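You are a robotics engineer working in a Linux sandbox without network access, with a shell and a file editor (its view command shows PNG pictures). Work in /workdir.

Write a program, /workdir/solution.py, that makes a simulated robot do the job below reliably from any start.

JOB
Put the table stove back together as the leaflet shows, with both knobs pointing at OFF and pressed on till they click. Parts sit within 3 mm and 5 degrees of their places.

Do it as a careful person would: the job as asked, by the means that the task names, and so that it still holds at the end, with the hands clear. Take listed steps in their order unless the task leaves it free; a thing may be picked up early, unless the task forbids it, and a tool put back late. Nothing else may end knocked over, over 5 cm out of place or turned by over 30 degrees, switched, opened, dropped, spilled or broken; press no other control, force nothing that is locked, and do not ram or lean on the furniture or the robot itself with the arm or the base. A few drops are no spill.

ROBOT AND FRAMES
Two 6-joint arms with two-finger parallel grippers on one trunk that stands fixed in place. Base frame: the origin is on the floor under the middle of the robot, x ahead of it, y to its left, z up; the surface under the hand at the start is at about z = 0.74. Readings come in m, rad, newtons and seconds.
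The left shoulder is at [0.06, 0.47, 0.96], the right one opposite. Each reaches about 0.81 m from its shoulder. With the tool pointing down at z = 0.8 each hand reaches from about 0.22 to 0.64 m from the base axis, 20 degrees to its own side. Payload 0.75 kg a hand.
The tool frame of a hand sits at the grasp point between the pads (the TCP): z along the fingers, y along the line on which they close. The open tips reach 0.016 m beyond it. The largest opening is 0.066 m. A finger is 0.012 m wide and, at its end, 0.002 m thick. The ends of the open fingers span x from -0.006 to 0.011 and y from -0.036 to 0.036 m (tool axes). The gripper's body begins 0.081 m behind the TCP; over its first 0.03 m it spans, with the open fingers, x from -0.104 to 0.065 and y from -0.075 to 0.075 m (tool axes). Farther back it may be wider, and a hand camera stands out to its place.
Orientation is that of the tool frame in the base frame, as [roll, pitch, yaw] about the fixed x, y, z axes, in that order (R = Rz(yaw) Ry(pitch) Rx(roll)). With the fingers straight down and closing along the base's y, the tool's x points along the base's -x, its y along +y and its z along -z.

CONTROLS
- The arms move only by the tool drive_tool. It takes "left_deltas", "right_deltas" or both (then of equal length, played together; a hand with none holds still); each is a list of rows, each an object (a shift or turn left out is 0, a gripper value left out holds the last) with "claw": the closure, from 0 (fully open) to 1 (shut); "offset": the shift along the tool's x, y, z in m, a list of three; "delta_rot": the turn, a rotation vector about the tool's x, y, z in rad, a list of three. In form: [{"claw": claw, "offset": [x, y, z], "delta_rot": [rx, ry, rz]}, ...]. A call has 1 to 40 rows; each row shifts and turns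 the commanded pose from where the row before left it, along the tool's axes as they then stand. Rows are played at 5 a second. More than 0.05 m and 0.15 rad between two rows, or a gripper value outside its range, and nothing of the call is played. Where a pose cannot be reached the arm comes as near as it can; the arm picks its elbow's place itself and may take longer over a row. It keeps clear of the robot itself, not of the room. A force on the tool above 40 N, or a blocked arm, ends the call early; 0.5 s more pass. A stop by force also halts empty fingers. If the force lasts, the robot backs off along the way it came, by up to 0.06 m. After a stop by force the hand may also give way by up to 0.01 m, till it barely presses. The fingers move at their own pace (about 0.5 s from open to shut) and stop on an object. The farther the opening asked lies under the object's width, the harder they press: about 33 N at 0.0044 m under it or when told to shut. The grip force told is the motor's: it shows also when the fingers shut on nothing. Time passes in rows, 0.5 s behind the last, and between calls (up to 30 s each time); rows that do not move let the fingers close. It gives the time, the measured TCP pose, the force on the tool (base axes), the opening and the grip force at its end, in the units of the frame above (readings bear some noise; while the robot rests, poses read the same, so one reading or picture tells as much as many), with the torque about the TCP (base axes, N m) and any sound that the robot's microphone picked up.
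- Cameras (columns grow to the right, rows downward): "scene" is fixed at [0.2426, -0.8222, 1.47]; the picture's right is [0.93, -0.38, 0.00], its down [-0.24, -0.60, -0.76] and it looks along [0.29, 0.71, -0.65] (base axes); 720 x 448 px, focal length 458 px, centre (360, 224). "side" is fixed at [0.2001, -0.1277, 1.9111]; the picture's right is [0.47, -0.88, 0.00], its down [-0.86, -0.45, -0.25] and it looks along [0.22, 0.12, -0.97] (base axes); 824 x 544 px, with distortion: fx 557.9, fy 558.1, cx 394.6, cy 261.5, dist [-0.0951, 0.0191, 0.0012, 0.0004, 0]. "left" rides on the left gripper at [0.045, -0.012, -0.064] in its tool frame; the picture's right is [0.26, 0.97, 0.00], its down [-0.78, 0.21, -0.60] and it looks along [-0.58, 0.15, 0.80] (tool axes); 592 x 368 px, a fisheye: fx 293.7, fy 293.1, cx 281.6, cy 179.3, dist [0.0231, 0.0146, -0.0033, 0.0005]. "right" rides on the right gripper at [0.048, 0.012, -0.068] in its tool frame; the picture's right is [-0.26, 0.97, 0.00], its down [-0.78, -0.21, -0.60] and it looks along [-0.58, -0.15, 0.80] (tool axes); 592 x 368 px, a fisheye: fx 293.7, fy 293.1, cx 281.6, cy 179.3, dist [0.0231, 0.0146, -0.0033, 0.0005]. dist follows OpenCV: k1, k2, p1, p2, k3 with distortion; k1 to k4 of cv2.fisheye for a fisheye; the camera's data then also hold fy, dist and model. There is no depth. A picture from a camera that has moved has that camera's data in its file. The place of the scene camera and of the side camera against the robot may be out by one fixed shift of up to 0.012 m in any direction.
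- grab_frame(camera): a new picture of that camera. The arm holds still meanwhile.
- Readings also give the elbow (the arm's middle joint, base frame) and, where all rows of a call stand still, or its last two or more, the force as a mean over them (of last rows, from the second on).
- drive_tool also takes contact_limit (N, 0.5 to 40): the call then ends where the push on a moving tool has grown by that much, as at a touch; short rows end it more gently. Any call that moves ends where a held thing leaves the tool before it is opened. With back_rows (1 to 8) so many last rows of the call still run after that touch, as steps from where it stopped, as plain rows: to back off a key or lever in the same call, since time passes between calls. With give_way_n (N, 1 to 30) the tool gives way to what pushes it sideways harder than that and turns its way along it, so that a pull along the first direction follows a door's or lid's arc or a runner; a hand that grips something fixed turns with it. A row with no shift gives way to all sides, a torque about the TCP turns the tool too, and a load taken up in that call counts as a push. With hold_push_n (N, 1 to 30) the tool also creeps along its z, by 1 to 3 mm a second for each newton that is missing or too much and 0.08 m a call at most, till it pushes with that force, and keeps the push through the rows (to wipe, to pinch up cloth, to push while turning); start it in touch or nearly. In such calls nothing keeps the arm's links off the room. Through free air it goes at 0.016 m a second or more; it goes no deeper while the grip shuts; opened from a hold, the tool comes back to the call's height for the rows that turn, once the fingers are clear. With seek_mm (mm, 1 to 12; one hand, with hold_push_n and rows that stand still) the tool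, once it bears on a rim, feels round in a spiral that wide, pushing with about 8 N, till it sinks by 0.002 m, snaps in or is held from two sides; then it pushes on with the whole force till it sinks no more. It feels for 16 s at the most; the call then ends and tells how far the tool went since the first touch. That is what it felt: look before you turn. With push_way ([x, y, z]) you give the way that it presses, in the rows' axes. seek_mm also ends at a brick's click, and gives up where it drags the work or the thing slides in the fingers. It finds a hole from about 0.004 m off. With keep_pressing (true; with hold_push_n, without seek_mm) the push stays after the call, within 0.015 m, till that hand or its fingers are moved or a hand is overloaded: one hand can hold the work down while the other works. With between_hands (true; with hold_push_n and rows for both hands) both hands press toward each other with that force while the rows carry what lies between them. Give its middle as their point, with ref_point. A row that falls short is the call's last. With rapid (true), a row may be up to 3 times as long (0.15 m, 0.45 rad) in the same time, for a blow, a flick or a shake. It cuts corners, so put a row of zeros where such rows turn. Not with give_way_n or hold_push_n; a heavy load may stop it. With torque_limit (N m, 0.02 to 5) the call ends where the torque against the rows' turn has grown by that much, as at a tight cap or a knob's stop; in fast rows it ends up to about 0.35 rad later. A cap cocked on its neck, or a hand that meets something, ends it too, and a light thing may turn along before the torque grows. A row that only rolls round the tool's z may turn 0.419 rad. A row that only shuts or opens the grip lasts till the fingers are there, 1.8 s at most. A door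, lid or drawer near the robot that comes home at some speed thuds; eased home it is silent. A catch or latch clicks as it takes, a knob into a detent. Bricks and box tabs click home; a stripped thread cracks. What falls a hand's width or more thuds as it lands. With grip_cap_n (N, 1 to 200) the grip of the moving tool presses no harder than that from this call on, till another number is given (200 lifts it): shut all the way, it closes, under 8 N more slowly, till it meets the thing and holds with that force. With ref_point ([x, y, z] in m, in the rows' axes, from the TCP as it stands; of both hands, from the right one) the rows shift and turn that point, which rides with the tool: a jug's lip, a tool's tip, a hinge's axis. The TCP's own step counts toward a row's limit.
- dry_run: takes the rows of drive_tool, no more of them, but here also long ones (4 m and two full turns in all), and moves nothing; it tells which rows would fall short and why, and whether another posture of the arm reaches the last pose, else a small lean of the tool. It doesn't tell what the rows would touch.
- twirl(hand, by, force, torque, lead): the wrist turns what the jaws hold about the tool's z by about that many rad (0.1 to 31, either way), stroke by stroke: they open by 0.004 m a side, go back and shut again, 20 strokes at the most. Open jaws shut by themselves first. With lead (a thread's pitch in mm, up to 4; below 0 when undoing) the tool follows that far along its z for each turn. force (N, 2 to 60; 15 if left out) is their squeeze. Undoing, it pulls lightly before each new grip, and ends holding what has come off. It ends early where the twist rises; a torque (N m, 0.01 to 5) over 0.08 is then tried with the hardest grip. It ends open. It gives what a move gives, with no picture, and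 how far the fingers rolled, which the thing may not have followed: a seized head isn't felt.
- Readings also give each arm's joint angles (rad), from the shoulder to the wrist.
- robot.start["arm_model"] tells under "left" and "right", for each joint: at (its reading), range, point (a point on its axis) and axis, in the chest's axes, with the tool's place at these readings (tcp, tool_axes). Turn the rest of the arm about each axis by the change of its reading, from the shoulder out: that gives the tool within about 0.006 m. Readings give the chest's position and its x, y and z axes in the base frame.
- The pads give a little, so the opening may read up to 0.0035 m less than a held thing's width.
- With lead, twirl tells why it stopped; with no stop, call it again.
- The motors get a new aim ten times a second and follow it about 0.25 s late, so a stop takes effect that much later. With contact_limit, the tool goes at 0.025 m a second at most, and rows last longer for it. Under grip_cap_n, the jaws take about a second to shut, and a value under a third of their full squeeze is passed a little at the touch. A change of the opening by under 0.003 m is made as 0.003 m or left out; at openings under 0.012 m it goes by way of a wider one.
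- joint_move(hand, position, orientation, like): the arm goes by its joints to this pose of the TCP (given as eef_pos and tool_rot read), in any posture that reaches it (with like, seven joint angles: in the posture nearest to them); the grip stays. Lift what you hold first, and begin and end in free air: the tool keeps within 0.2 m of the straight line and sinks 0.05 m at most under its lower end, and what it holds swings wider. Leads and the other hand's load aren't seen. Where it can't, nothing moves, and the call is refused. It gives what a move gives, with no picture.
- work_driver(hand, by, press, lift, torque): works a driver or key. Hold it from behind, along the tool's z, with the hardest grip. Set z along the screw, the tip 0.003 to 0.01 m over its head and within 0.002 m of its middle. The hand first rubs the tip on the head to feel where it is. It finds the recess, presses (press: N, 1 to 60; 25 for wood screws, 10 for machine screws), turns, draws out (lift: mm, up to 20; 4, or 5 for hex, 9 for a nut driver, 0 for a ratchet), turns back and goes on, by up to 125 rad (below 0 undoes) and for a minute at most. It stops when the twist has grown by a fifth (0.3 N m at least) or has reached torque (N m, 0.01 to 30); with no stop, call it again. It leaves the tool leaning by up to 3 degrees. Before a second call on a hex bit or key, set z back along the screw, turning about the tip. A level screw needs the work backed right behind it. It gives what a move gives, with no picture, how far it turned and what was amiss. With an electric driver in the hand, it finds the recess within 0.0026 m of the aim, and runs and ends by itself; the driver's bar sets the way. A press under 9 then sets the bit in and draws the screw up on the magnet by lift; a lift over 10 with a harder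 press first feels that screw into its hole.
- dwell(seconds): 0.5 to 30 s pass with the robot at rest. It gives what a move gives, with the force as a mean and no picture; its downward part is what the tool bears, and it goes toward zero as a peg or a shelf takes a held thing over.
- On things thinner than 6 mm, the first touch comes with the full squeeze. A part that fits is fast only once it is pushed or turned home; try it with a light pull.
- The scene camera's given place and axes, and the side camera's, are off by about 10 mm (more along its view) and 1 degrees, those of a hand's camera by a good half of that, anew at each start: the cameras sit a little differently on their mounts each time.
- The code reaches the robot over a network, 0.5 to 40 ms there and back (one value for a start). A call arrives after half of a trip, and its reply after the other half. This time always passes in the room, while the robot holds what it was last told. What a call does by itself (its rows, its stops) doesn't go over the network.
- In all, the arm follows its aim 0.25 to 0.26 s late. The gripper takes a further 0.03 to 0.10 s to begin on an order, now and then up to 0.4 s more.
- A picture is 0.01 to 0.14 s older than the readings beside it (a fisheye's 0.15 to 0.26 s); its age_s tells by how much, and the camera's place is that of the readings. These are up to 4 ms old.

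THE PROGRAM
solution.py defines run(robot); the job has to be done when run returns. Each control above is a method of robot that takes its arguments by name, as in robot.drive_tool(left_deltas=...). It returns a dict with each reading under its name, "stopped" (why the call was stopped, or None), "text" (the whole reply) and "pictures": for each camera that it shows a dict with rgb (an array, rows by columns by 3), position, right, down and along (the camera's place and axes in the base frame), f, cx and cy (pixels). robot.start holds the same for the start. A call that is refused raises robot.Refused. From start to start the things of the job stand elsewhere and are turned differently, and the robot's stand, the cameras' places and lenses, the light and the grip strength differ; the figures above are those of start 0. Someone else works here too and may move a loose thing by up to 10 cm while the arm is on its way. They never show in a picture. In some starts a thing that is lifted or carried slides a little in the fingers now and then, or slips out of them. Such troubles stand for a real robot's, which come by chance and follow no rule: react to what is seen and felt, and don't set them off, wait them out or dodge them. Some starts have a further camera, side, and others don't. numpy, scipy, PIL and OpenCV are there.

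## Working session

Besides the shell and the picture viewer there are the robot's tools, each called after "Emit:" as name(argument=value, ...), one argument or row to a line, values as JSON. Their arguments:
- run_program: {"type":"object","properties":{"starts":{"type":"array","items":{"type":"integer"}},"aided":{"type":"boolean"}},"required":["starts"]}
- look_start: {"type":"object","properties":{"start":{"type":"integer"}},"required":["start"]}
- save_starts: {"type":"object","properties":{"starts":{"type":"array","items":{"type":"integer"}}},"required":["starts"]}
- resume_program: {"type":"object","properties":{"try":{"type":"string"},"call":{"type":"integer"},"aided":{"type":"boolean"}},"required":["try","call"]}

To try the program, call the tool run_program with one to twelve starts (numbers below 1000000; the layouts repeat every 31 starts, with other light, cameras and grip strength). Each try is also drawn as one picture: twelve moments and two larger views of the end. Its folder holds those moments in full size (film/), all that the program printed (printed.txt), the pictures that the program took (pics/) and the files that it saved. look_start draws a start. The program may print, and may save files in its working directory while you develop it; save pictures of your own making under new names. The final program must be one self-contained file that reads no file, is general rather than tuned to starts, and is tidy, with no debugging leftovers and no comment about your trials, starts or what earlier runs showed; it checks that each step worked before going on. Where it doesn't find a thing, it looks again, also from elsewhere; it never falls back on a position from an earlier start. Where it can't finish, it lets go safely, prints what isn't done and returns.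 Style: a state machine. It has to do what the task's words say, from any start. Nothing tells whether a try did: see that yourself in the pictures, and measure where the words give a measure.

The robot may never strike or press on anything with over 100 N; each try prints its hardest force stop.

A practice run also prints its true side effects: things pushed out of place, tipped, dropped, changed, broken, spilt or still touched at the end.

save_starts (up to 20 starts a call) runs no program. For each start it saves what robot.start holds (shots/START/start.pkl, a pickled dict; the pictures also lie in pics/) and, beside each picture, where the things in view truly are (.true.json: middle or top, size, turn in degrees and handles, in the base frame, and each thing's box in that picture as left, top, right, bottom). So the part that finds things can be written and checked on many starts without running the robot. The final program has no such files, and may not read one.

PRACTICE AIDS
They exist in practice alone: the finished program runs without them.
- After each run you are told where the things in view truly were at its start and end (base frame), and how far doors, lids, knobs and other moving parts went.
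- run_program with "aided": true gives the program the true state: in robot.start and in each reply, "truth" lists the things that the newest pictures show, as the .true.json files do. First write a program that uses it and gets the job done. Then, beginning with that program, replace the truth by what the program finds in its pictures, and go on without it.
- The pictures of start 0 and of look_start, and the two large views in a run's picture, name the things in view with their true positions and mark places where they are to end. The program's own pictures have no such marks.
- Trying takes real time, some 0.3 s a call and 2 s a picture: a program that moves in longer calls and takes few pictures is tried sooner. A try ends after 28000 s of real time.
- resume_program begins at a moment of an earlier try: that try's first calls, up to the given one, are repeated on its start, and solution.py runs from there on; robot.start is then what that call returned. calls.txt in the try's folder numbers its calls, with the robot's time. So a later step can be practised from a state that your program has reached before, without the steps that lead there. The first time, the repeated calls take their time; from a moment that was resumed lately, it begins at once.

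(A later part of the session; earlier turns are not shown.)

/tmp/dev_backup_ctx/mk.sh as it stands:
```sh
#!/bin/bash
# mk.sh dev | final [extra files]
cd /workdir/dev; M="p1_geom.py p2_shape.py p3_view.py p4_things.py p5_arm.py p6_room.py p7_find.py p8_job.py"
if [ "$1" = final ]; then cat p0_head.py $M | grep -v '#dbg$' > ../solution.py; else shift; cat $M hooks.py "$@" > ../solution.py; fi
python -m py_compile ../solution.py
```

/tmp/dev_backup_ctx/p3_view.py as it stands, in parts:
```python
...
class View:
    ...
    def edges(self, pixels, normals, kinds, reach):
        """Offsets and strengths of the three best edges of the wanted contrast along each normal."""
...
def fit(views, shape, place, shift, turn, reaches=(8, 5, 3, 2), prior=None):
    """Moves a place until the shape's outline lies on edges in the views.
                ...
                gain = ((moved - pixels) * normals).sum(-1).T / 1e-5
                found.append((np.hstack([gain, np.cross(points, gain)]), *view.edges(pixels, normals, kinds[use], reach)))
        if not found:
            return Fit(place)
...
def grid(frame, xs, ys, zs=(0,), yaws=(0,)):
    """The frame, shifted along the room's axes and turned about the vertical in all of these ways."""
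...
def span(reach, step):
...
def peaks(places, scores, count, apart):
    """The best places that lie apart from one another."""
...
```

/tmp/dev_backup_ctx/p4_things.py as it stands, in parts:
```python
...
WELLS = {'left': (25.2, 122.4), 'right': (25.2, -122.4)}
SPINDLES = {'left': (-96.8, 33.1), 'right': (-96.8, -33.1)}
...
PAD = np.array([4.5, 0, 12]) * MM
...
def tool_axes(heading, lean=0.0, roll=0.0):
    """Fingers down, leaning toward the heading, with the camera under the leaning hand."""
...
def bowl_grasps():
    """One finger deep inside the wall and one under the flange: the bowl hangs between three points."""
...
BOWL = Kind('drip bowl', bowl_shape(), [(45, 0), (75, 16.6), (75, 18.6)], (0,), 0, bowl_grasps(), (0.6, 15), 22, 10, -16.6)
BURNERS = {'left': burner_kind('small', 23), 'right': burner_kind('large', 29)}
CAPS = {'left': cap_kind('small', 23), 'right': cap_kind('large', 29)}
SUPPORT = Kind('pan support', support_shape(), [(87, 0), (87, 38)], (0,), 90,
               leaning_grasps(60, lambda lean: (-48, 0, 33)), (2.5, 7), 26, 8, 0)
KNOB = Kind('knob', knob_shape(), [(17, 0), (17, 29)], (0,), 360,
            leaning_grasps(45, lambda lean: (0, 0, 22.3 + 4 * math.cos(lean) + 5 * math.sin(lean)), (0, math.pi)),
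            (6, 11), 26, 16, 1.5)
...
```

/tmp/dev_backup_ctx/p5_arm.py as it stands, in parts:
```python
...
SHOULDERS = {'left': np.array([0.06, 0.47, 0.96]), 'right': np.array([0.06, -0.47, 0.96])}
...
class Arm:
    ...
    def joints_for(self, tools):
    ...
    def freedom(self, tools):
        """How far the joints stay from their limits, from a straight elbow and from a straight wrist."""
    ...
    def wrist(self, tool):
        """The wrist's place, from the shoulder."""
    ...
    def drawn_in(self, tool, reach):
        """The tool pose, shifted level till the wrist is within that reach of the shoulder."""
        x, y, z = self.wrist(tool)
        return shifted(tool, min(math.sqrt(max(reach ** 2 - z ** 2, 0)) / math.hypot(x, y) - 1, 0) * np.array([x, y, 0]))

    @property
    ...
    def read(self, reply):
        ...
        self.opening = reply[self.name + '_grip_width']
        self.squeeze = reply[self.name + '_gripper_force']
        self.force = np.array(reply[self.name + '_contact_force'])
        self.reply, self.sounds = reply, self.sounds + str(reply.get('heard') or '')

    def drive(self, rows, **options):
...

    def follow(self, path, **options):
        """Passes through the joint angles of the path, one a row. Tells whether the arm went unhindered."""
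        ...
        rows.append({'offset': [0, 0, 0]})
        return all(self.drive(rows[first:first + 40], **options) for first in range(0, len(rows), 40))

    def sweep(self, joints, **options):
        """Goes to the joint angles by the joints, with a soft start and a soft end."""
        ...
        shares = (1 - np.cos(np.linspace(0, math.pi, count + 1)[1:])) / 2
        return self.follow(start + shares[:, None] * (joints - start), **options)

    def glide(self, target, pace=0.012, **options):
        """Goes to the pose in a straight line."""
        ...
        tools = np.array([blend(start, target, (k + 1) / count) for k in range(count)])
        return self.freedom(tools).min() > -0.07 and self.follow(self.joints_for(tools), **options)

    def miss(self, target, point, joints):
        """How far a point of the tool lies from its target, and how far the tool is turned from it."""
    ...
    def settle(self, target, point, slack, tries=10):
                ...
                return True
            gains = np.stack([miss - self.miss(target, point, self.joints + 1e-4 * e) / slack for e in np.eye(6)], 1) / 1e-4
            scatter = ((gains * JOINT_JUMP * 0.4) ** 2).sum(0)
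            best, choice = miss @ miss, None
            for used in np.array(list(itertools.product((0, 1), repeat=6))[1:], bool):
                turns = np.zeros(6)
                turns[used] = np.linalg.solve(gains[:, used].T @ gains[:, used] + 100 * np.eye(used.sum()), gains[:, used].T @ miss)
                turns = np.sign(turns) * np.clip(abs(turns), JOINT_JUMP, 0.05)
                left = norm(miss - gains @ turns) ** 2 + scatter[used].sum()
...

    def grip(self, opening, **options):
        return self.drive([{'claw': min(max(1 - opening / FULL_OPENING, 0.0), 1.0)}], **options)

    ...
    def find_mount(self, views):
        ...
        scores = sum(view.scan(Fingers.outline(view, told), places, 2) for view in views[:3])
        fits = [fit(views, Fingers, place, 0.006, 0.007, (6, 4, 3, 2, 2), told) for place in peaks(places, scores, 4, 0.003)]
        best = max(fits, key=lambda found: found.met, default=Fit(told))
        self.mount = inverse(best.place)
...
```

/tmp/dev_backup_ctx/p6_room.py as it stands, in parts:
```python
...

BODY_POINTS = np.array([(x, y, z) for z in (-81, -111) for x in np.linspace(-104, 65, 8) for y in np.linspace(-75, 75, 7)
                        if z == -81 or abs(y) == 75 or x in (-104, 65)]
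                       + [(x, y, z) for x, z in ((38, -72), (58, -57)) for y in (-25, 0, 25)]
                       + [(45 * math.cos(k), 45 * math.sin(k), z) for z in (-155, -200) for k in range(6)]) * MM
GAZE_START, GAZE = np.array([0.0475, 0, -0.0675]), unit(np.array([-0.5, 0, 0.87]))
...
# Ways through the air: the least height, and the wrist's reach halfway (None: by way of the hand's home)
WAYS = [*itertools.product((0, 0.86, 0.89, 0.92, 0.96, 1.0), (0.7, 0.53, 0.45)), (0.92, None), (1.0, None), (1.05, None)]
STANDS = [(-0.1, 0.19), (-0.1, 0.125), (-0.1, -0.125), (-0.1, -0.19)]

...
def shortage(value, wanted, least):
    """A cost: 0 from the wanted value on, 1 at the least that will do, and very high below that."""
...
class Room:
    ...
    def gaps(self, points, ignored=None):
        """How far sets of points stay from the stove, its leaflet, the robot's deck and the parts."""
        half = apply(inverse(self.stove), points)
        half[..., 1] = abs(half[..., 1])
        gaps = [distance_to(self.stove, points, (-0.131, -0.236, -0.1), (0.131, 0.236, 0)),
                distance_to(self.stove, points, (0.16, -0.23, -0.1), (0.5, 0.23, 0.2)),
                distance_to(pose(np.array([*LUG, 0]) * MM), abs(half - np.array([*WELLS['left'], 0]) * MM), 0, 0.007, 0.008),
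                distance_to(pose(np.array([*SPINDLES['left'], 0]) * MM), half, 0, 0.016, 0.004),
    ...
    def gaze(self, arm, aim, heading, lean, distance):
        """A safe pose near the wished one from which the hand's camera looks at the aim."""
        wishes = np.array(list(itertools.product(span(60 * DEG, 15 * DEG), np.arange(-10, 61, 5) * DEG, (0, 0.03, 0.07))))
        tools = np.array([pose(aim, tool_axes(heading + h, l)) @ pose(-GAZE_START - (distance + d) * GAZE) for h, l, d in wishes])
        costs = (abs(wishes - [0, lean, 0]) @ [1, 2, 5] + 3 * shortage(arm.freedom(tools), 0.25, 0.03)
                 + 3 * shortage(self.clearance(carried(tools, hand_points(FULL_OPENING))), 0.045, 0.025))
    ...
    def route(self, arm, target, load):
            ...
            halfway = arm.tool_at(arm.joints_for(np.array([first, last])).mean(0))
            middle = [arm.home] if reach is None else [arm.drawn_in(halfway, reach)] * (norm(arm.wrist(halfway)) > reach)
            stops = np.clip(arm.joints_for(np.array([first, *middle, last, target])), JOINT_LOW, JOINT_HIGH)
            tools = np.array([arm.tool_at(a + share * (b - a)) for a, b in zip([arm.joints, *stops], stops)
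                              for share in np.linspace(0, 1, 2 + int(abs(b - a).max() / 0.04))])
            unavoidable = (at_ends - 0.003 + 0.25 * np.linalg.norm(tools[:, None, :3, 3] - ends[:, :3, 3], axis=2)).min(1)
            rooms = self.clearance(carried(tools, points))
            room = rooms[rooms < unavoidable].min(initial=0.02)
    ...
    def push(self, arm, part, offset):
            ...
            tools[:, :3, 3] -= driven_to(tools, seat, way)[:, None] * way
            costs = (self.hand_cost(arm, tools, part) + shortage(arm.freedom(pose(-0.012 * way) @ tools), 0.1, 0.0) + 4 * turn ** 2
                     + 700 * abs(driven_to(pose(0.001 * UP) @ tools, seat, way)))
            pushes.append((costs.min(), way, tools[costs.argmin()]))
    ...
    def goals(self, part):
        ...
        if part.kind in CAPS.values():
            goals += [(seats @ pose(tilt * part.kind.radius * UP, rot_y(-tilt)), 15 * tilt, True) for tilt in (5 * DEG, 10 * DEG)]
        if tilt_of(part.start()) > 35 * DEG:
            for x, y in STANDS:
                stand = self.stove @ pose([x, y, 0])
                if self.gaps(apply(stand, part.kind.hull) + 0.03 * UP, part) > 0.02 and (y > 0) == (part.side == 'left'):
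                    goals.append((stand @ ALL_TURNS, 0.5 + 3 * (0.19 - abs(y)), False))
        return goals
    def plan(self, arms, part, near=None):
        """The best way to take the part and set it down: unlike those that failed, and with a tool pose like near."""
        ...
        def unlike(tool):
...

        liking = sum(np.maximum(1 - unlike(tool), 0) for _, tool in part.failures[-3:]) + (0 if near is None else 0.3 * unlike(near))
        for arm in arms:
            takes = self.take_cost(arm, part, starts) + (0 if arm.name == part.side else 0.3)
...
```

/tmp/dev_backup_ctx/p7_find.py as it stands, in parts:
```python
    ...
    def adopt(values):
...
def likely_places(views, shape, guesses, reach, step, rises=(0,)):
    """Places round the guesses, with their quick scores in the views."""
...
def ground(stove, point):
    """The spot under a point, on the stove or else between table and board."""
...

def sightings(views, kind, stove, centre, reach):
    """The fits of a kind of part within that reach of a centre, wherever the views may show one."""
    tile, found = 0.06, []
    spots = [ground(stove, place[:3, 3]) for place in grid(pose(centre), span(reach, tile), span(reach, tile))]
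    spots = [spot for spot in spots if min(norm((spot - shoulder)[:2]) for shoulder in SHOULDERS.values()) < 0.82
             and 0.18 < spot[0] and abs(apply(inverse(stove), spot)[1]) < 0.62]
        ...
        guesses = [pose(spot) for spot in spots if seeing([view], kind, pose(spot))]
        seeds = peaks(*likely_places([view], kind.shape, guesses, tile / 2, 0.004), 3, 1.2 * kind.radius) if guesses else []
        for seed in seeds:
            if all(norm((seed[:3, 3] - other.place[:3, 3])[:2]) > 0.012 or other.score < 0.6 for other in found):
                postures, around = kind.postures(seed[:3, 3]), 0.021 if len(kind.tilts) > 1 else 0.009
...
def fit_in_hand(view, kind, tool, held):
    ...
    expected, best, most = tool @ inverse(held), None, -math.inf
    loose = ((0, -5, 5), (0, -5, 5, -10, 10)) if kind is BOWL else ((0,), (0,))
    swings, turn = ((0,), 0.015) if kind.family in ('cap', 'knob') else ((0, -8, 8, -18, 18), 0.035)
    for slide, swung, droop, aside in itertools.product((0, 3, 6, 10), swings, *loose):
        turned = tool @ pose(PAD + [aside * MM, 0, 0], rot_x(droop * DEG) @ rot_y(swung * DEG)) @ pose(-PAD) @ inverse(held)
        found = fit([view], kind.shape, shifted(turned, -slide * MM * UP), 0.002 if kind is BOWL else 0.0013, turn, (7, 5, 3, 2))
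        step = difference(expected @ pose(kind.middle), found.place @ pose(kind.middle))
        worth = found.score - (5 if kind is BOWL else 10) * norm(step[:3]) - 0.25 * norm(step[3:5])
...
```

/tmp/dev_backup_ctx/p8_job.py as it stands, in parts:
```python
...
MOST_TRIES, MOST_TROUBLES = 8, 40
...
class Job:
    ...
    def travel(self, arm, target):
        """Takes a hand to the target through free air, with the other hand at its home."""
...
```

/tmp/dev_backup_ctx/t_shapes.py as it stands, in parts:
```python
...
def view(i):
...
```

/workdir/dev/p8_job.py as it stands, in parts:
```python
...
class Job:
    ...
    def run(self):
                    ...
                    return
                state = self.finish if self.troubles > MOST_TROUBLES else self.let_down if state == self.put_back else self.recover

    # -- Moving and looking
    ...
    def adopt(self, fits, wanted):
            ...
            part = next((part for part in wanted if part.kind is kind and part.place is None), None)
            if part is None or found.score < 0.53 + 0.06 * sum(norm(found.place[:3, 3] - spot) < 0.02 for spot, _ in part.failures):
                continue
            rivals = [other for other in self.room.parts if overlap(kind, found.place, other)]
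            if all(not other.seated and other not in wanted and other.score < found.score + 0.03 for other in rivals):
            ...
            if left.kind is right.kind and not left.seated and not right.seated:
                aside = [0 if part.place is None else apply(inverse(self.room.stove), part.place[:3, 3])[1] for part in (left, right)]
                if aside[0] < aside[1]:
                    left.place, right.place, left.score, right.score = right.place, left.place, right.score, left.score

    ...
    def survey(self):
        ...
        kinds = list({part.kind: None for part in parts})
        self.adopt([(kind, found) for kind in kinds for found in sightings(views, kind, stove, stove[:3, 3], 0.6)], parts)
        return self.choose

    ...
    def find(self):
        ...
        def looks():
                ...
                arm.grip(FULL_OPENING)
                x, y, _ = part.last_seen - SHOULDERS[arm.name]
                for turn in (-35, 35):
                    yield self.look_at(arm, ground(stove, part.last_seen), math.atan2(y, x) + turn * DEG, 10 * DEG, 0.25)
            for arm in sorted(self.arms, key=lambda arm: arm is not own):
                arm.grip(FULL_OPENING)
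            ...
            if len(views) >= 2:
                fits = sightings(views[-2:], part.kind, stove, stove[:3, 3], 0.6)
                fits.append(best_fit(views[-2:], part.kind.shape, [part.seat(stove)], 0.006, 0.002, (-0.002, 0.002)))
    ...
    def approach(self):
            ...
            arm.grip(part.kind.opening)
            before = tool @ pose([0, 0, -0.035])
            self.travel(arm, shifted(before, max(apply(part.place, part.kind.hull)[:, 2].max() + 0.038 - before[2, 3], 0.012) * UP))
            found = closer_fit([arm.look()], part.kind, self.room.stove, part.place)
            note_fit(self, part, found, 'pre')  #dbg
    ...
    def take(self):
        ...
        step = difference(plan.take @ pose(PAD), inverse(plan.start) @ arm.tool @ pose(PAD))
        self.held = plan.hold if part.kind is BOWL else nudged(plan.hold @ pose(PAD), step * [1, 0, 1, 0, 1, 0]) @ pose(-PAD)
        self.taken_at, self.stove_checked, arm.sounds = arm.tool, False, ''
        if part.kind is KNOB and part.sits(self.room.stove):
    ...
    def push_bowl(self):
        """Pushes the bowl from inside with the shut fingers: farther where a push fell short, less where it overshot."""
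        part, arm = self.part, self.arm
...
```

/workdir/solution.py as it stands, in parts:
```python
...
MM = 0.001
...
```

```bash
cd /workdir/dev; cat p4_things.py
```

```text
# ---------------------------------------------------------------------------
# The stove and its parts. The stove's frame lies in the middle of its top,
# x pointing to OFF; a part's frame lies in the middle of its foot.
# ---------------------------------------------------------------------------

TABLE_Z, BOARD_Z, STOVE_Z = 0.740, 0.748, 0.808
STOVE_CORNERS = np.array([(-130, -235, 0), (130, -235, 0), (130, 235, 0), (-130, 235, 0)]) * MM
WELLS = {'left': (25.2, 122.4), 'right': (25.2, -122.4)}
SPINDLES = {'left': (-96.8, 33.1), 'right': (-96.8, -33.1)}
JET_RADII = {'left': 7.1, 'right': 9.1}
BOWL_WALL = np.array([(2, 45), (14, 58.5), (18.6, 62)]) * MM  # heights and radii of its inside
LUG = (64.5, 64.5)  # four lugs stand round each well, on its diagonals


def stove_shape(filled=()):
    """filled names the sides whose well has got its bowl."""
    shape = Shape()
    shape.mark(STOVE_CORNERS[:, :2] / MM, 0, (14, 24, 14, 24), ANY)
    for side, (x, y) in SPINDLES.items():
        shape.mark([(-78, y - 1.2), (-55.4, y - 1.2), (-55.4, y + 1.2), (-78, y + 1.2)], 0, (5, 1, 5, 1), DARK)
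        shape.cylinder(2.7, 0, 15.1, 6, BRASS, centre=(x, y), ends=(1,))
        shape.cylinder(JET_RADII[side], -12, 2, 14, BRASS, fillet=1.5, centre=WELLS[side], ends=(1,))
        if side not in filled:
            shape.circle(66.55, -0.45, 48, 1, DARK, DARK, centre=WELLS[side])
    return shape


def jet_shape(side):
    shape = Shape()
    shape.cylinder(JET_RADII[side], -12, 2, 24, BRASS, fillet=1.5, ends=(1,))
    return shape


def bowl_shape():
    shape = Shape()
    shape.circle(75, 18.6, 72, 1, ANY, ANY)
    shape.circle(63.6, 18.6, 56, 1, ANY, ANY, wall=-1)
    shape.circle(20.7, 2, 28, 1, ANY, ANY, wall=-1)
    shape.screens = [(np.zeros(2), 0.075, 0.016, 0.0186), (np.zeros(2), 0.055, 0, 0.016)]
    return shape


def burner_shape(radius):
    shape = Shape()
    shape.cylinder(radius, 30, 41, 40, BRASS, fillet=0.2)
    shape.cylinder(17, 0, 30, 24, ANY, ends=(-1,), fillet=1)
    shape.circle(13.45, 41, 20, 1, ANY, wall=-1)
    shape.paint(BRASS, [((radius + 13.45) / 2, 41, 1), (radius, 35.5, 0), ((radius + 17) / 2, 30, -1)])
    return shape


def cap_shape(radius):
    shape = Shape()
    shape.cylinder(radius, 6.5, 14, 48, DARK, LIGHT, fillet=2, ends=(1,))
    shape.circle(radius, 6.5, 48, -1, DARK, fillet=2)
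    shape.paint(DARK, [(radius - 3, 14, 1), (radius, 10, 0), (radius - 3, 6.5, -1)])
    return shape


def support_shape():
    shape = Shape()
    for facing, z in ((1, 7.1), (-1, 0)):
        shape.circle(87, z, 56, facing, DARK)
        shape.circle(82.1, z, 56, facing, DARK, wall=-1)
    corners = [(37.4, 31.8), (80.9, 26), (80.9, 9), (86.8, 9), (86.8, 34), (83, 38), (37.4, 37)]
    for k in range(4):
        shape.plate(corners, (6, 3, 0, 4, 0, 7, 1), 4.7, k * math.pi / 2, DARK)
    return shape


def knob_shape():
    shape = Shape()
    shape.cylinder(17, 0, 18, 36, DARK, fillet=1.5)
    shape.mark([(2.4, -1.5), (14.6, -1.5), (14.6, 1.5), (2.4, 1.5)], 29, (6, 2, 6, 2), LIGHT)
    shape.paint(DARK, [(12, 18, 1), (17, 9, 0)])
    return shape


PAD = np.array([4.5, 0, 12]) * MM
ALL_TURNS = np.array([pose(axes=rot_z(k * DEG)) for k in range(0, 360, 10)])
TURNS_BETWEEN_LUGS = np.array([pose(axes=rot_z(k * DEG)) for k in range(0, 360, 10) if abs(k % 90 - 45) > 10])


def tool_axes(heading, lean=0.0, roll=0.0):
    """Fingers down, leaning toward the heading, with the camera under the leaning hand."""
    return rot_z(heading) @ rot_y(-lean) @ rot_x(roll) @ np.diag([-1.0, 1.0, -1.0])


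def grasp_at(point, heading, lean, roll=0.0):
    """The tool's pose with its pads at the point."""
    axes = tool_axes(heading, lean, roll)
    return pose(np.array(point) * MM - axes @ PAD, axes)


def leaning_grasps(most, point_at, headings=(0,)):
    """Grasps (the tool as the part is taken, carried and set down, and a cost) that lean more and more."""
    grasps = []
    for heading, lean in itertools.product(headings, np.arange(0, most + 1, 5) * DEG):
        grasp = grasp_at(point_at(lean), heading, lean)
        grasps.append((grasp, grasp, grasp, 0.3 * lean + 0.6 * lean ** 2))
    return grasps


def bowl_grasps():
    """One finger deep inside the wall and one under the flange: the bowl hangs between three points."""
    grasps = []
    for side, take, give in itertools.product((1, -1), (25, 30), (30, 35, 40)):
        stages = ((-60 - 0.04 * take, 9.1 + 0.1 * take, take), (-59.7, 13.4, 52.5), (-61, 13.5, give))
        tools = [grasp_at((0, y, z), (1 - side) * math.pi / 2, 0, side * roll * DEG) for y, z, roll in stages]
        grasps.append((*tools, 0.02 * (take - 25) + 0.02 * abs(give - 35)))
    return grasps


class Kind:
    """What is known of a kind of part (sizes in mm).

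    profile: the radii and heights of its hull. tilts: the ways in which it rests, in degrees.
    repeat: the turn about its axis that leaves it the same, 0 where it is round.
    widths: the openings at which it is held. opening: the opening with which the hand goes over it.
    mouth, seat: the heights of its foot over the stove where it first meets it and where it is home."""

    def __init__(self, name, shape, profile, tilts, repeat, grasps, widths, opening, mouth, seat):
        self.name, self.family, self.shape, self.profile = name, name.split()[-1], shape, np.array(profile) * MM
        self.radius, self.height = self.profile.max(0)
        self.hull = np.array([rot_z(k * math.pi / 6) @ [r, 0, z] for r, z in self.profile for k in range(12)])
        self.middle = self.height / 2 * UP
        self.tilts, self.repeat = np.array(tilts) * DEG, repeat * DEG
        self.turns = ALL_TURNS[::repeat // 10 or 1]
        self.takes, self.holds, self.gives, self.costs = (np.array(column) for column in zip(*grasps))
        self.widths, self.opening = np.array(widths) * MM, opening * MM
        self.mouth, self.seat = mouth * MM, seat * MM

    def resting(self, spot, axes):
        """The part's frame when it rests so turned, its middle over a spot on a level face."""
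        place = pose(spot - axes @ self.middle * [1, 1, 0], axes)
        return shifted(place, -(self.hull @ axes[2]).min() * UP)

    def postures(self, spot):
        """The part resting over a spot in all the ways that it can."""
        yaws = np.arange(0, self.repeat, 15 * DEG) if self.repeat else [0]
        return [self.resting(spot, rot_z(way) @ rot_y(tilt) @ rot_z(yaw)) for tilt in self.tilts
                for way in np.arange(0, 360, 20 if tilt else 360) * DEG for yaw in (yaws[::6] if tilt else yaws)]


def burner_kind(size, radius):
    lying = math.atan2(30, radius - 17) / DEG
    return Kind(size + ' burner', burner_shape(radius), [(17, 0), (radius, 30), (radius, 41)],
                (0, 16, lying - 14, lying), 0, leaning_grasps(90, lambda lean: (0, 0, 35.5)),
                (2 * radius - 4, 2 * radius + 1.5), 66, 2.5, -23)


def cap_kind(size, radius):
    return Kind(size + ' cap', cap_shape(radius), [(12, 0), (radius, 6.5), (radius, 14)],
                (0, math.atan2(6.5, radius - 11) / DEG), 0,
                leaning_grasps(65, lambda lean: (0, 0, 7 + 4 * math.cos(lean) + 5 * math.sin(lean))),
                (2 * radius - 4, 2 * radius + 1.5), 66, 17.8, 11)


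BOWL = Kind('drip bowl', bowl_shape(), [(45, 0), (75, 16.6), (75, 18.6)], (0,), 0, bowl_grasps(), (0.6, 15), 22, 10, -16.6)
BURNERS = {'left': burner_kind('small', 23), 'right': burner_kind('large', 29)}
CAPS = {'left': cap_kind('small', 23), 'right': cap_kind('large', 29)}
SUPPORT = Kind('pan support', support_shape(), [(87, 0), (87, 38)], (0,), 90,
               leaning_grasps(60, lambda lean: (-48, 0, 33)), (2.5, 7), 26, 8, 0)
KNOB = Kind('knob', knob_shape(), [(17, 0), (17, 29)], (0,), 360,
            leaning_grasps(45, lambda lean: (0, 0, 22.3 + 4 * math.cos(lean) + 5 * math.sin(lean)), (0, math.pi)),
            (6, 11), 26, 16, 1.5)


class Part:
    """A part, the side on which it belongs, and its place in the room (None while that is unknown)."""

    def __init__(self, kind, side):
        self.kind, self.side = kind, side
        self.place, self.score, self.last_seen = None, 0, None
        self.seated, self.clicked, self.centred = False, False, kind is not BOWL
        self.tries, self.failures, self.pushes = 0, [], []

    def __str__(self):
        return f'{self.side} {self.kind.name}'

    def start(self):
        """The part's frame for a grasp: level if it is nearly so, and, if it is round, with a level y axis."""
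        axes = self.place[:3, :3]
        if self.kind.radius < 0.04 and tilt_of(self.place) < 7 * DEG:
            axes = levelled(self.place)[:3, :3]
        if not self.kind.repeat:
            tilted = tilt_of(pose(axes=axes)) > 7 * DEG
            axes = swing(UP, axes[:, 2]) @ rot_z(math.atan2(axes[1, 2], axes[0, 2]) if tilted else 0)
        top = self.kind.height * UP
        return pose(apply(self.place, top) - axes @ top, axes)

    def seat(self, stove):
        x, y = (SPINDLES if self.kind is KNOB else WELLS)[self.side]
        return stove @ pose((x * MM, y * MM, self.kind.seat), rot_z(45 * DEG if self.kind is SUPPORT else 0))

    def sits(self, stove, slack=0.0045):
        """Whether the part, as last seen, is in its seat."""
        if self.place is None:
            return False
        seen = inverse(self.seat(stove)) @ self.place
        off = apply(seen, self.kind.height * UP) - self.kind.height * UP
        turned = abs(wrap(yaw_of(seen), self.kind.repeat)) if self.kind.repeat else 0
        return (norm(off[:2]) < slack and abs(off[2]) < 0.0048 and turned < 4.5 * DEG
                and tilt_of(seen) < (2.5 if self.kind.radius > 0.04 else 8) * DEG)


def parts_in_order():
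    steps = ({'left': BOWL, 'right': BOWL}, BURNERS, CAPS, {'left': SUPPORT, 'right': SUPPORT}, {'left': KNOB, 'right': KNOB})
    return [Part(kind, side) for step in steps for side, kind in step.items()]
```

```bash
cd /workdir/dev; cat > /tmp/wrap.py <<'EOF'
def rep(f, pairs):
    s = open(f).read()
    for a, b in pairs:
        assert s.count(a) == 1, (f, a, s.count(a))
        s = s.replace(a, b)
    open(f, 'w').write(s)

rep('p3_view.py', [
("""                found.append((np.hstack([gain, np.cross(points, gain)]), *view.edges(pixels, normals, kinds[use], reach)))
""", """                edges = view.edges(pixels, normals, kinds[use], reach)
                found.append((np.hstack([gain, np.cross(points, gain)]), *edges))
""")])
rep('p4_things.py', [
("(0,), 0, bowl_grasps(), (0.6, 15), 22, 10, -16.6)", "(0,), 0,\n            bowl_grasps(), (0.6, 15), 22, 10, -16.6)"),
("""    steps = ({'left': BOWL, 'right': BOWL}, BURNERS, CAPS, {'left': SUPPORT, 'right': SUPPORT}, {'left': KNOB, 'right': KNOB})
""", """    steps = dict.fromkeys(WELLS, BOWL), BURNERS, CAPS, dict.fromkeys(WELLS, SUPPORT), dict.fromkeys(SPINDLES, KNOB)
""")])
rep('p5_arm.py', [
("""        return shifted(tool, min(math.sqrt(max(reach ** 2 - z ** 2, 0)) / math.hypot(x, y) - 1, 0) * np.array([x, y, 0]))
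""", """        share = math.sqrt(max(reach ** 2 - z ** 2, 0)) / math.hypot(x, y)
        return shifted(tool, min(share - 1, 0) * np.array([x, y, 0]))
"""),
("""            gains = np.stack([miss - self.miss(target, point, self.joints + 1e-4 * e) / slack for e in np.eye(6)], 1) / 1e-4
""", """            beside = np.stack([self.miss(target, point, self.joints + 1e-4 * e) / slack for e in np.eye(6)], 1)
            gains = (miss[:, None] - beside) / 1e-4
"""),
("""                turns = np.zeros(6)
                turns[used] = np.linalg.solve(gains[:, used].T @ gains[:, used] + 100 * np.eye(used.sum()), gains[:, used].T @ miss)
""", """                turns, active = np.zeros(6), gains[:, used]
                turns[used] = np.linalg.solve(active.T @ active + 100 * np.eye(used.sum()), active.T @ miss)
"""),
("""        fits = [fit(views, Fingers, place, 0.006, 0.007, (6, 4, 3, 2, 2), told) for place in peaks(places, scores, 4, 0.003)]
""", """        starts = peaks(places, scores, 4, 0.003)
        fits = [fit(views, Fingers, place, 0.006, 0.007, (6, 4, 3, 2, 2), told) for place in starts]
"""),
("        self.squeeze = reply[self.name + '_gripper_force']\n", "        self.squeeze = reply[self.name + '_gripper_force']  #dbg\n"),
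("def follow(self, path, **options):", "def follow(self, path):"),
("self.drive(rows[first:first + 40], **options)", "self.drive(rows[first:first + 40])"),
("def sweep(self, joints, **options):", "def sweep(self, joints):"),
("self.follow(start + shares[:, None] * (joints - start), **options)", "self.follow(start + shares[:, None] * (joints - start))"),
("def glide(self, target, pace=0.012, **options):", "def glide(self, target, pace):"),
("self.follow(self.joints_for(tools), **options)", "self.follow(self.joints_for(tools))"),
("def grip(self, opening, **options):", "def grip(self, opening):"),
("0.0), 1.0)}], **options)", "0.0), 1.0)}])"),
])
rep('p6_room.py', [
("""BODY_POINTS = np.array([(x, y, z) for z in (-81, -111) for x in np.linspace(-104, 65, 8) for y in np.linspace(-75, 75, 7)
                        if z == -81 or abs(y) == 75 or x in (-104, 65)]
""", """BODY_POINTS = np.array([(x, y, z) for z in (-81, -111) for x in np.linspace(-104, 65, 8)
                        for y in np.linspace(-75, 75, 7) if z == -81 or abs(y) == 75 or x in (-104, 65)]
"""),
("(0.7, 0.53, 0.45)), (0.92, None)", "(0.7, 0.53, 0.45)),\n        (0.92, None)"),
("""        half[..., 1] = abs(half[..., 1])
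""", """        half[..., 1] = abs(half[..., 1])
        quarter = abs(half - np.array([*WELLS['left'], 0]) * MM)
"""),
("abs(half - np.array([*WELLS['left'], 0]) * MM), 0, 0.007", "quarter, 0, 0.007"),
("""        wishes = np.array(list(itertools.product(span(60 * DEG, 15 * DEG), np.arange(-10, 61, 5) * DEG, (0, 0.03, 0.07))))
        tools = np.array([pose(aim, tool_axes(heading + h, l)) @ pose(-GAZE_START - (distance + d) * GAZE) for h, l, d in wishes])
""", """        turns, leans = span(60 * DEG, 15 * DEG), np.arange(-10, 61, 5) * DEG
        wishes = np.array(list(itertools.product(turns, leans, (0, 0.03, 0.07))))
        tools = np.array([pose(aim, tool_axes(heading + turn, tilt)) @ pose(-GAZE_START - (distance + farther) * GAZE)
                          for turn, tilt, farther in wishes])
"""),
("""            middle = [arm.home] if reach is None else [arm.drawn_in(halfway, reach)] * (norm(arm.wrist(halfway)) > reach)
""", """            if reach is None:
                middle = [arm.home]
            else:
                middle = [arm.drawn_in(halfway, reach)] if norm(arm.wrist(halfway)) > reach else []
"""),
("""            unavoidable = (at_ends - 0.003 + 0.25 * np.linalg.norm(tools[:, None, :3, 3] - ends[:, :3, 3], axis=2)).min(1)
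""", """            from_ends = np.linalg.norm(tools[:, None, :3, 3] - ends[:, :3, 3], axis=2)
            unavoidable = (at_ends - 0.003 + 0.25 * from_ends).min(1)
"""),
("""shortage(arm.freedom(pose(-0.012 * way) @ tools), 0.1, 0.0) + 4 * turn ** 2
                     + 700""", """shortage(arm.freedom(pose(-0.012 * way) @ tools), 0.1, 0.0)
                     + 4 * turn ** 2 + 700"""),
("15 * tilt, True) for tilt in (5 * DEG, 10 * DEG)]", "15 * tilt, True)\n                      for tilt in (5 * DEG, 10 * DEG)]"),
("""                if self.gaps(apply(stand, part.kind.hull) + 0.03 * UP, part) > 0.02 and (y > 0) == (part.side == 'left'):
""", """                free = self.gaps(apply(stand, part.kind.hull) + 0.03 * UP, part) > 0.02
                if free and (y > 0) == (part.side == 'left'):
"""),
("""        liking = sum(np.maximum(1 - unlike(tool), 0) for _, tool in part.failures[-3:]) + (0 if near is None else 0.3 * unlike(near))
""", """        liking = (sum(np.maximum(1 - unlike(tool), 0) for _, tool in part.failures[-3:])
                  + (0 if near is None else 0.3 * unlike(near)))
"""),
])
rep('p7_find.py', [
("""        seeds = peaks(*likely_places([view], kind.shape, guesses, tile / 2, 0.004), 3, 1.2 * kind.radius) if guesses else []
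        for seed in seeds:
""", """        if not guesses:
            continue
        for seed in peaks(*likely_places([view], kind.shape, guesses, tile / 2, 0.004), 3, 1.2 * kind.radius):
"""),
("""    loose = ((0, -5, 5), (0, -5, 5, -10, 10)) if kind is BOWL else ((0,), (0,))
""", """    loose, shift = (((0, -5, 5), (0, -5, 5, -10, 10)), 0.002) if kind is BOWL else (((0,), (0,)), 0.0013)
"""),
("""        turned = tool @ pose(PAD + [aside * MM, 0, 0], rot_x(droop * DEG) @ rot_y(swung * DEG)) @ pose(-PAD) @ inverse(held)
        found = fit([view], kind.shape, shifted(turned, -slide * MM * UP), 0.002 if kind is BOWL else 0.0013, turn, (7, 5, 3, 2))
""", """        slip = pose(PAD + [aside * MM, 0, 0], rot_x(droop * DEG) @ rot_y(swung * DEG)) @ pose(-PAD)
        start = shifted(tool @ slip @ inverse(held), -slide * MM * UP)
        found = fit([view], kind.shape, start, shift, turn, (7, 5, 3, 2))
"""),
])
rep('p8_job.py', [
("""                state = self.finish if self.troubles > MOST_TROUBLES else self.let_down if state == self.put_back else self.recover
""", """                if self.troubles > MOST_TROUBLES:
                    state = self.finish
                else:
                    state = self.let_down if state == self.put_back else self.recover
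"""),
("""            if part is None or found.score < 0.53 + 0.06 * sum(norm(found.place[:3, 3] - spot) < 0.02 for spot, _ in part.failures):
                continue
""", """            if part is None:
                continue
            failed_there = sum(norm(found.place[:3, 3] - spot) < 0.02 for spot, _ in part.failures)
            if found.score < 0.53 + 0.06 * failed_there:
                continue
"""),
("""                aside = [0 if part.place is None else apply(inverse(self.room.stove), part.place[:3, 3])[1] for part in (left, right)]
""", """                aside = [0 if part.place is None else apply(inverse(self.room.stove), part.place[:3, 3])[1]
                         for part in (left, right)]
"""),
("""        self.adopt([(kind, found) for kind in kinds for found in sightings(views, kind, stove, stove[:3, 3], 0.6)], parts)
""", """        self.adopt([(kind, found) for kind in kinds for found in sightings(views, kind, stove)], parts)
"""),
("sightings(views[-2:], part.kind, stove, stove[:3, 3], 0.6)", "sightings(views[-2:], part.kind, stove)"),
("""                x, y, _ = part.last_seen - SHOULDERS[arm.name]
                for turn in (-35, 35):
                    yield self.look_at(arm, ground(stove, part.last_seen), math.atan2(y, x) + turn * DEG, 10 * DEG, 0.25)
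""", """                spot = ground(stove, part.last_seen)
                x, y, _ = spot - SHOULDERS[arm.name]
                for turn in (-35, 35):
                    yield self.look_at(arm, spot, math.atan2(y, x) + turn * DEG, 10 * DEG, 0.25)
"""),
("""            before = tool @ pose([0, 0, -0.035])
            self.travel(arm, shifted(before, max(apply(part.place, part.kind.hull)[:, 2].max() + 0.038 - before[2, 3], 0.012) * UP))
""", """            before, top = tool @ pose([0, 0, -0.035]), apply(part.place, part.kind.hull)[:, 2].max()
            self.travel(arm, shifted(before, max(top + 0.038 - before[2, 3], 0.012) * UP))
"""),
("""        self.held = plan.hold if part.kind is BOWL else nudged(plan.hold @ pose(PAD), step * [1, 0, 1, 0, 1, 0]) @ pose(-PAD)
""", """        as_met = nudged(plan.hold @ pose(PAD), step * [1, 0, 1, 0, 1, 0]) @ pose(-PAD)
        self.held = plan.hold if part.kind is BOWL else as_met
"""),
('''"""Pushes the bowl from inside with the shut fingers: farther where a push fell short, less where it overshot."""''',
 '''"""Pushes the bowl from inside with the shut fingers: farther after a short push, less after a long one."""'''),
])
rep('p7_find.py', [
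('''def sightings(views, kind, stove, centre, reach):
    """The fits of a kind of part within that reach of a centre, wherever the views may show one."""
    tile, found = 0.06, []
    spots = [ground(stove, place[:3, 3]) for place in grid(pose(centre), span(reach, tile), span(reach, tile))]
''', '''def sightings(views, kind, stove):
    """The fits of a kind of part on and round the stove, wherever the views may show one."""
    tile, found = 0.06, []
    spots = [ground(stove, place[:3, 3]) for place in grid(stove, span(0.6, tile), span(0.6, tile))]
''')])
EOF
python /tmp/wrap.py && grep -n "glide(" p*.py hooks.py x5.py | grep -v p._old | grep "arm.glide" ; grep -n "sightings(" *.py | head -20; ./mk.sh final; awk 'length>120 {print FILENAME": "FNR": "length}' ../solution.py; python -m pyflakes ../solution.py 2>&1 | head; python -m pycodestyle --max-line-length=120 ../solution.py 2>&1 | head; grep -n -B3 "^# -----" ../solution.py | head -80
```

```text
p8_job.py:66:        if not arm.glide(target, pace):
p8_job.py:485:                arm.glide(shifted(arm.tool @ pose([0, 0, -0.02]), 0.03 * UP), 0.008)
p8_job.py:503:            if not arm.glide(shifted(before, -0.006 * UP), 0.004) or arm.force[2] > 9 or before[2, 3] < TABLE_Z + 0.02:
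x5.py:7:        arm.glide(shifted(arm.tool, 0.012 * UP), 0.008)
x5.py:9:        if self.part.kind is BOWL: arm.glide(shifted(arm.tool, 0.03 * UP), 0.02)
final_before_tidy.py:1158:def sightings(views, kind, stove, centre, reach):
final_before_tidy.py:1388:        self.adopt([(kind, found) for kind in kinds for found in sightings(views, kind, stove, stove[:3, 3], 0.6)], parts)
final_before_tidy.py:1443:                fits = sightings(views[-2:], part.kind, stove, stove[:3, 3], 0.6)
p7_find.py:101:def sightings(views, kind, stove):
p8_job.py:180:        self.adopt([(kind, found) for kind in kinds for found in sightings(views, kind, stove)], parts)
p8_job.py:237:                fits = sightings(views[-2:], part.kind, stove)
t3.py:16:    fs=[f for f in sorted(sightings(views,kind,L['stove'],L['stove'][:3,3],.6),key=lambda f:-f.score) if min(norm(apply(f.place,kind.middle)-c) for c in tp)>.009]
t_det.py:14:        t0=time.time(); F=sightings(views,kind,stove,stove[:3,3],0.66); F.sort(key=lambda f:-f.score); print(s,kind.name,f'{time.time()-t0:.1f}s',len(F)); seen=[]
t_sur.py:11:        fs=sorted(sightings(views,kind,L['stove'],L['stove'][:3,3],.6),key=lambda f:-f.score); o+=f' |{kind.name[0]}{kind.name.split()[-1][:2]}'
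t_sur2.py:12:        fs=sorted(sightings(views,kind,L['stove'],L['stove'][:3,3],.6),key=lambda f:-f.score); o+=f' |{kind.name[0]}{kind.name.split()[-1][:2]}'
python3.13: No module named pyflakes
python3.13: No module named pycodestyle
18-import numpy as np
19-from scipy.spatial.transform import Rotation
20-
21:# ---------------------------------------------------------------------------
22-# Poses: 4 x 4 matrices, lengths in metres, angles in radians
23:# ---------------------------------------------------------------------------
--
119-    return math.atan2(axes[1, 0], axes[0, 0])
120-
121-
122:# ---------------------------------------------------------------------------
123-# Shapes: the edges by which each thing is known in a picture (sizes in mm)
124:# ---------------------------------------------------------------------------
--
237-        return hidden
238-
239-
240:# ---------------------------------------------------------------------------
241-# Pictures of the hand cameras, and the fitting of shapes to them
242:# ---------------------------------------------------------------------------
--
454-    return found
455-
456-
457:# ---------------------------------------------------------------------------
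458-# The stove and its parts. The stove's frame lies in the middle of its top,
459-# x pointing to OFF; a part's frame lies in the middle of its foot.
460:# ---------------------------------------------------------------------------
--
666-    return [Part(kind, side) for step in steps for side, kind in step.items()]
667-
668-
669:# ---------------------------------------------------------------------------
670-# The arms
671:# ---------------------------------------------------------------------------
--
861-        return best.quality > 0.6
862-
863-
864:# ---------------------------------------------------------------------------
865-# The room: what stands where, and ways for the hands that keep clear of it
866:# ---------------------------------------------------------------------------
--
1072-        return min((plan for plan in plans if plan.cost < math.inf), key=lambda plan: plan.cost, default=None)
1073-
1074-
1075:# ---------------------------------------------------------------------------
1076-# Finding the stove, and the arms' errors from pictures of it
1077:# ---------------------------------------------------------------------------
--
1123-    return stove
1124-
1125-
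1126:# ---------------------------------------------------------------------------
1127-# Finding the parts
1128:# ---------------------------------------------------------------------------
--
1238-    return apart < 0.7 * (kind.radius + other.kind.radius)
1239-
1240-
1241:# ---------------------------------------------------------------------------
1242-# The job, as a state machine: each state is a method that returns the next
1243:# ---------------------------------------------------------------------------
```

```bash
cd /workdir; python - <<'EOF'
import ast, builtins, symtable
src=open('solution.py').read()
import importlib.util
spec=importlib.util.spec_from_file_location('s','solution.py'); m=importlib.util.module_from_spec(spec); spec.loader.exec_module(m)
g=set(dir(m))|set(dir(builtins))
def walk(t):
    for s in t.get_symbols():
        if s.is_global() and s.is_referenced() and s.get_name() not in g: print('undefined', t.get_name(), s.get_name())
        if t.get_type()=='function' and s.is_local() and not s.is_referenced() and not s.get_name().startswith(('_','.')) and not any(s.get_name() in [x.get_name() for x in c.get_symbols() if x.is_free()] for c in t.get_children()): print('unused', t.get_name(), s.get_name())
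    for c in t.get_children(): walk(c)
walk(symtable.symtable(src,'s','exec'))
import re
names=[n.name for n in ast.walk(ast.parse(src)) if isinstance(n,(ast.FunctionDef,ast.ClassDef))]+[k for k in dir(m) if k.isupper()]
for n in set(names):
    if len(re.findall(r'\b'+n+r'\b',src))<2: print('once',n)
for a in set(re.findall(r'self\.(\w+)',src)):
    if len(re.findall(r'\b'+a+r'\b',src))<2: print('attr once',a)
EOF
grep -n "note\|keep(\|truth\|open(\|dbg" solution.py; wc -l solution.py
```

```text
undefined top k
undefined top z
undefined top x
undefined top y
undefined top side
unused finger_corners opening
unused finger_corners side
unused finger_corners depths
unused finger_corners spans
unused grid frame
unused bowl_grasps side
unused postures spot
unused postures yaws
unused lambda lean
unused lambda lean
unused finger_points opening
unused finger_points depths
unused pokes x
unused pokes y
unused gaps ignored
unused gaze aim
unused gaze heading
unused gaze distance
unused level_stove views
unused level_stove shape
unused calibrate floor
unused best_fit shift
unused best_fit turn
unused seeing hull
unused survey views
unused survey stove
once __str__
406:    shift and turn tell how far the truth may be from the prior, along and about the room's axes."""
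1745 solution.py
```

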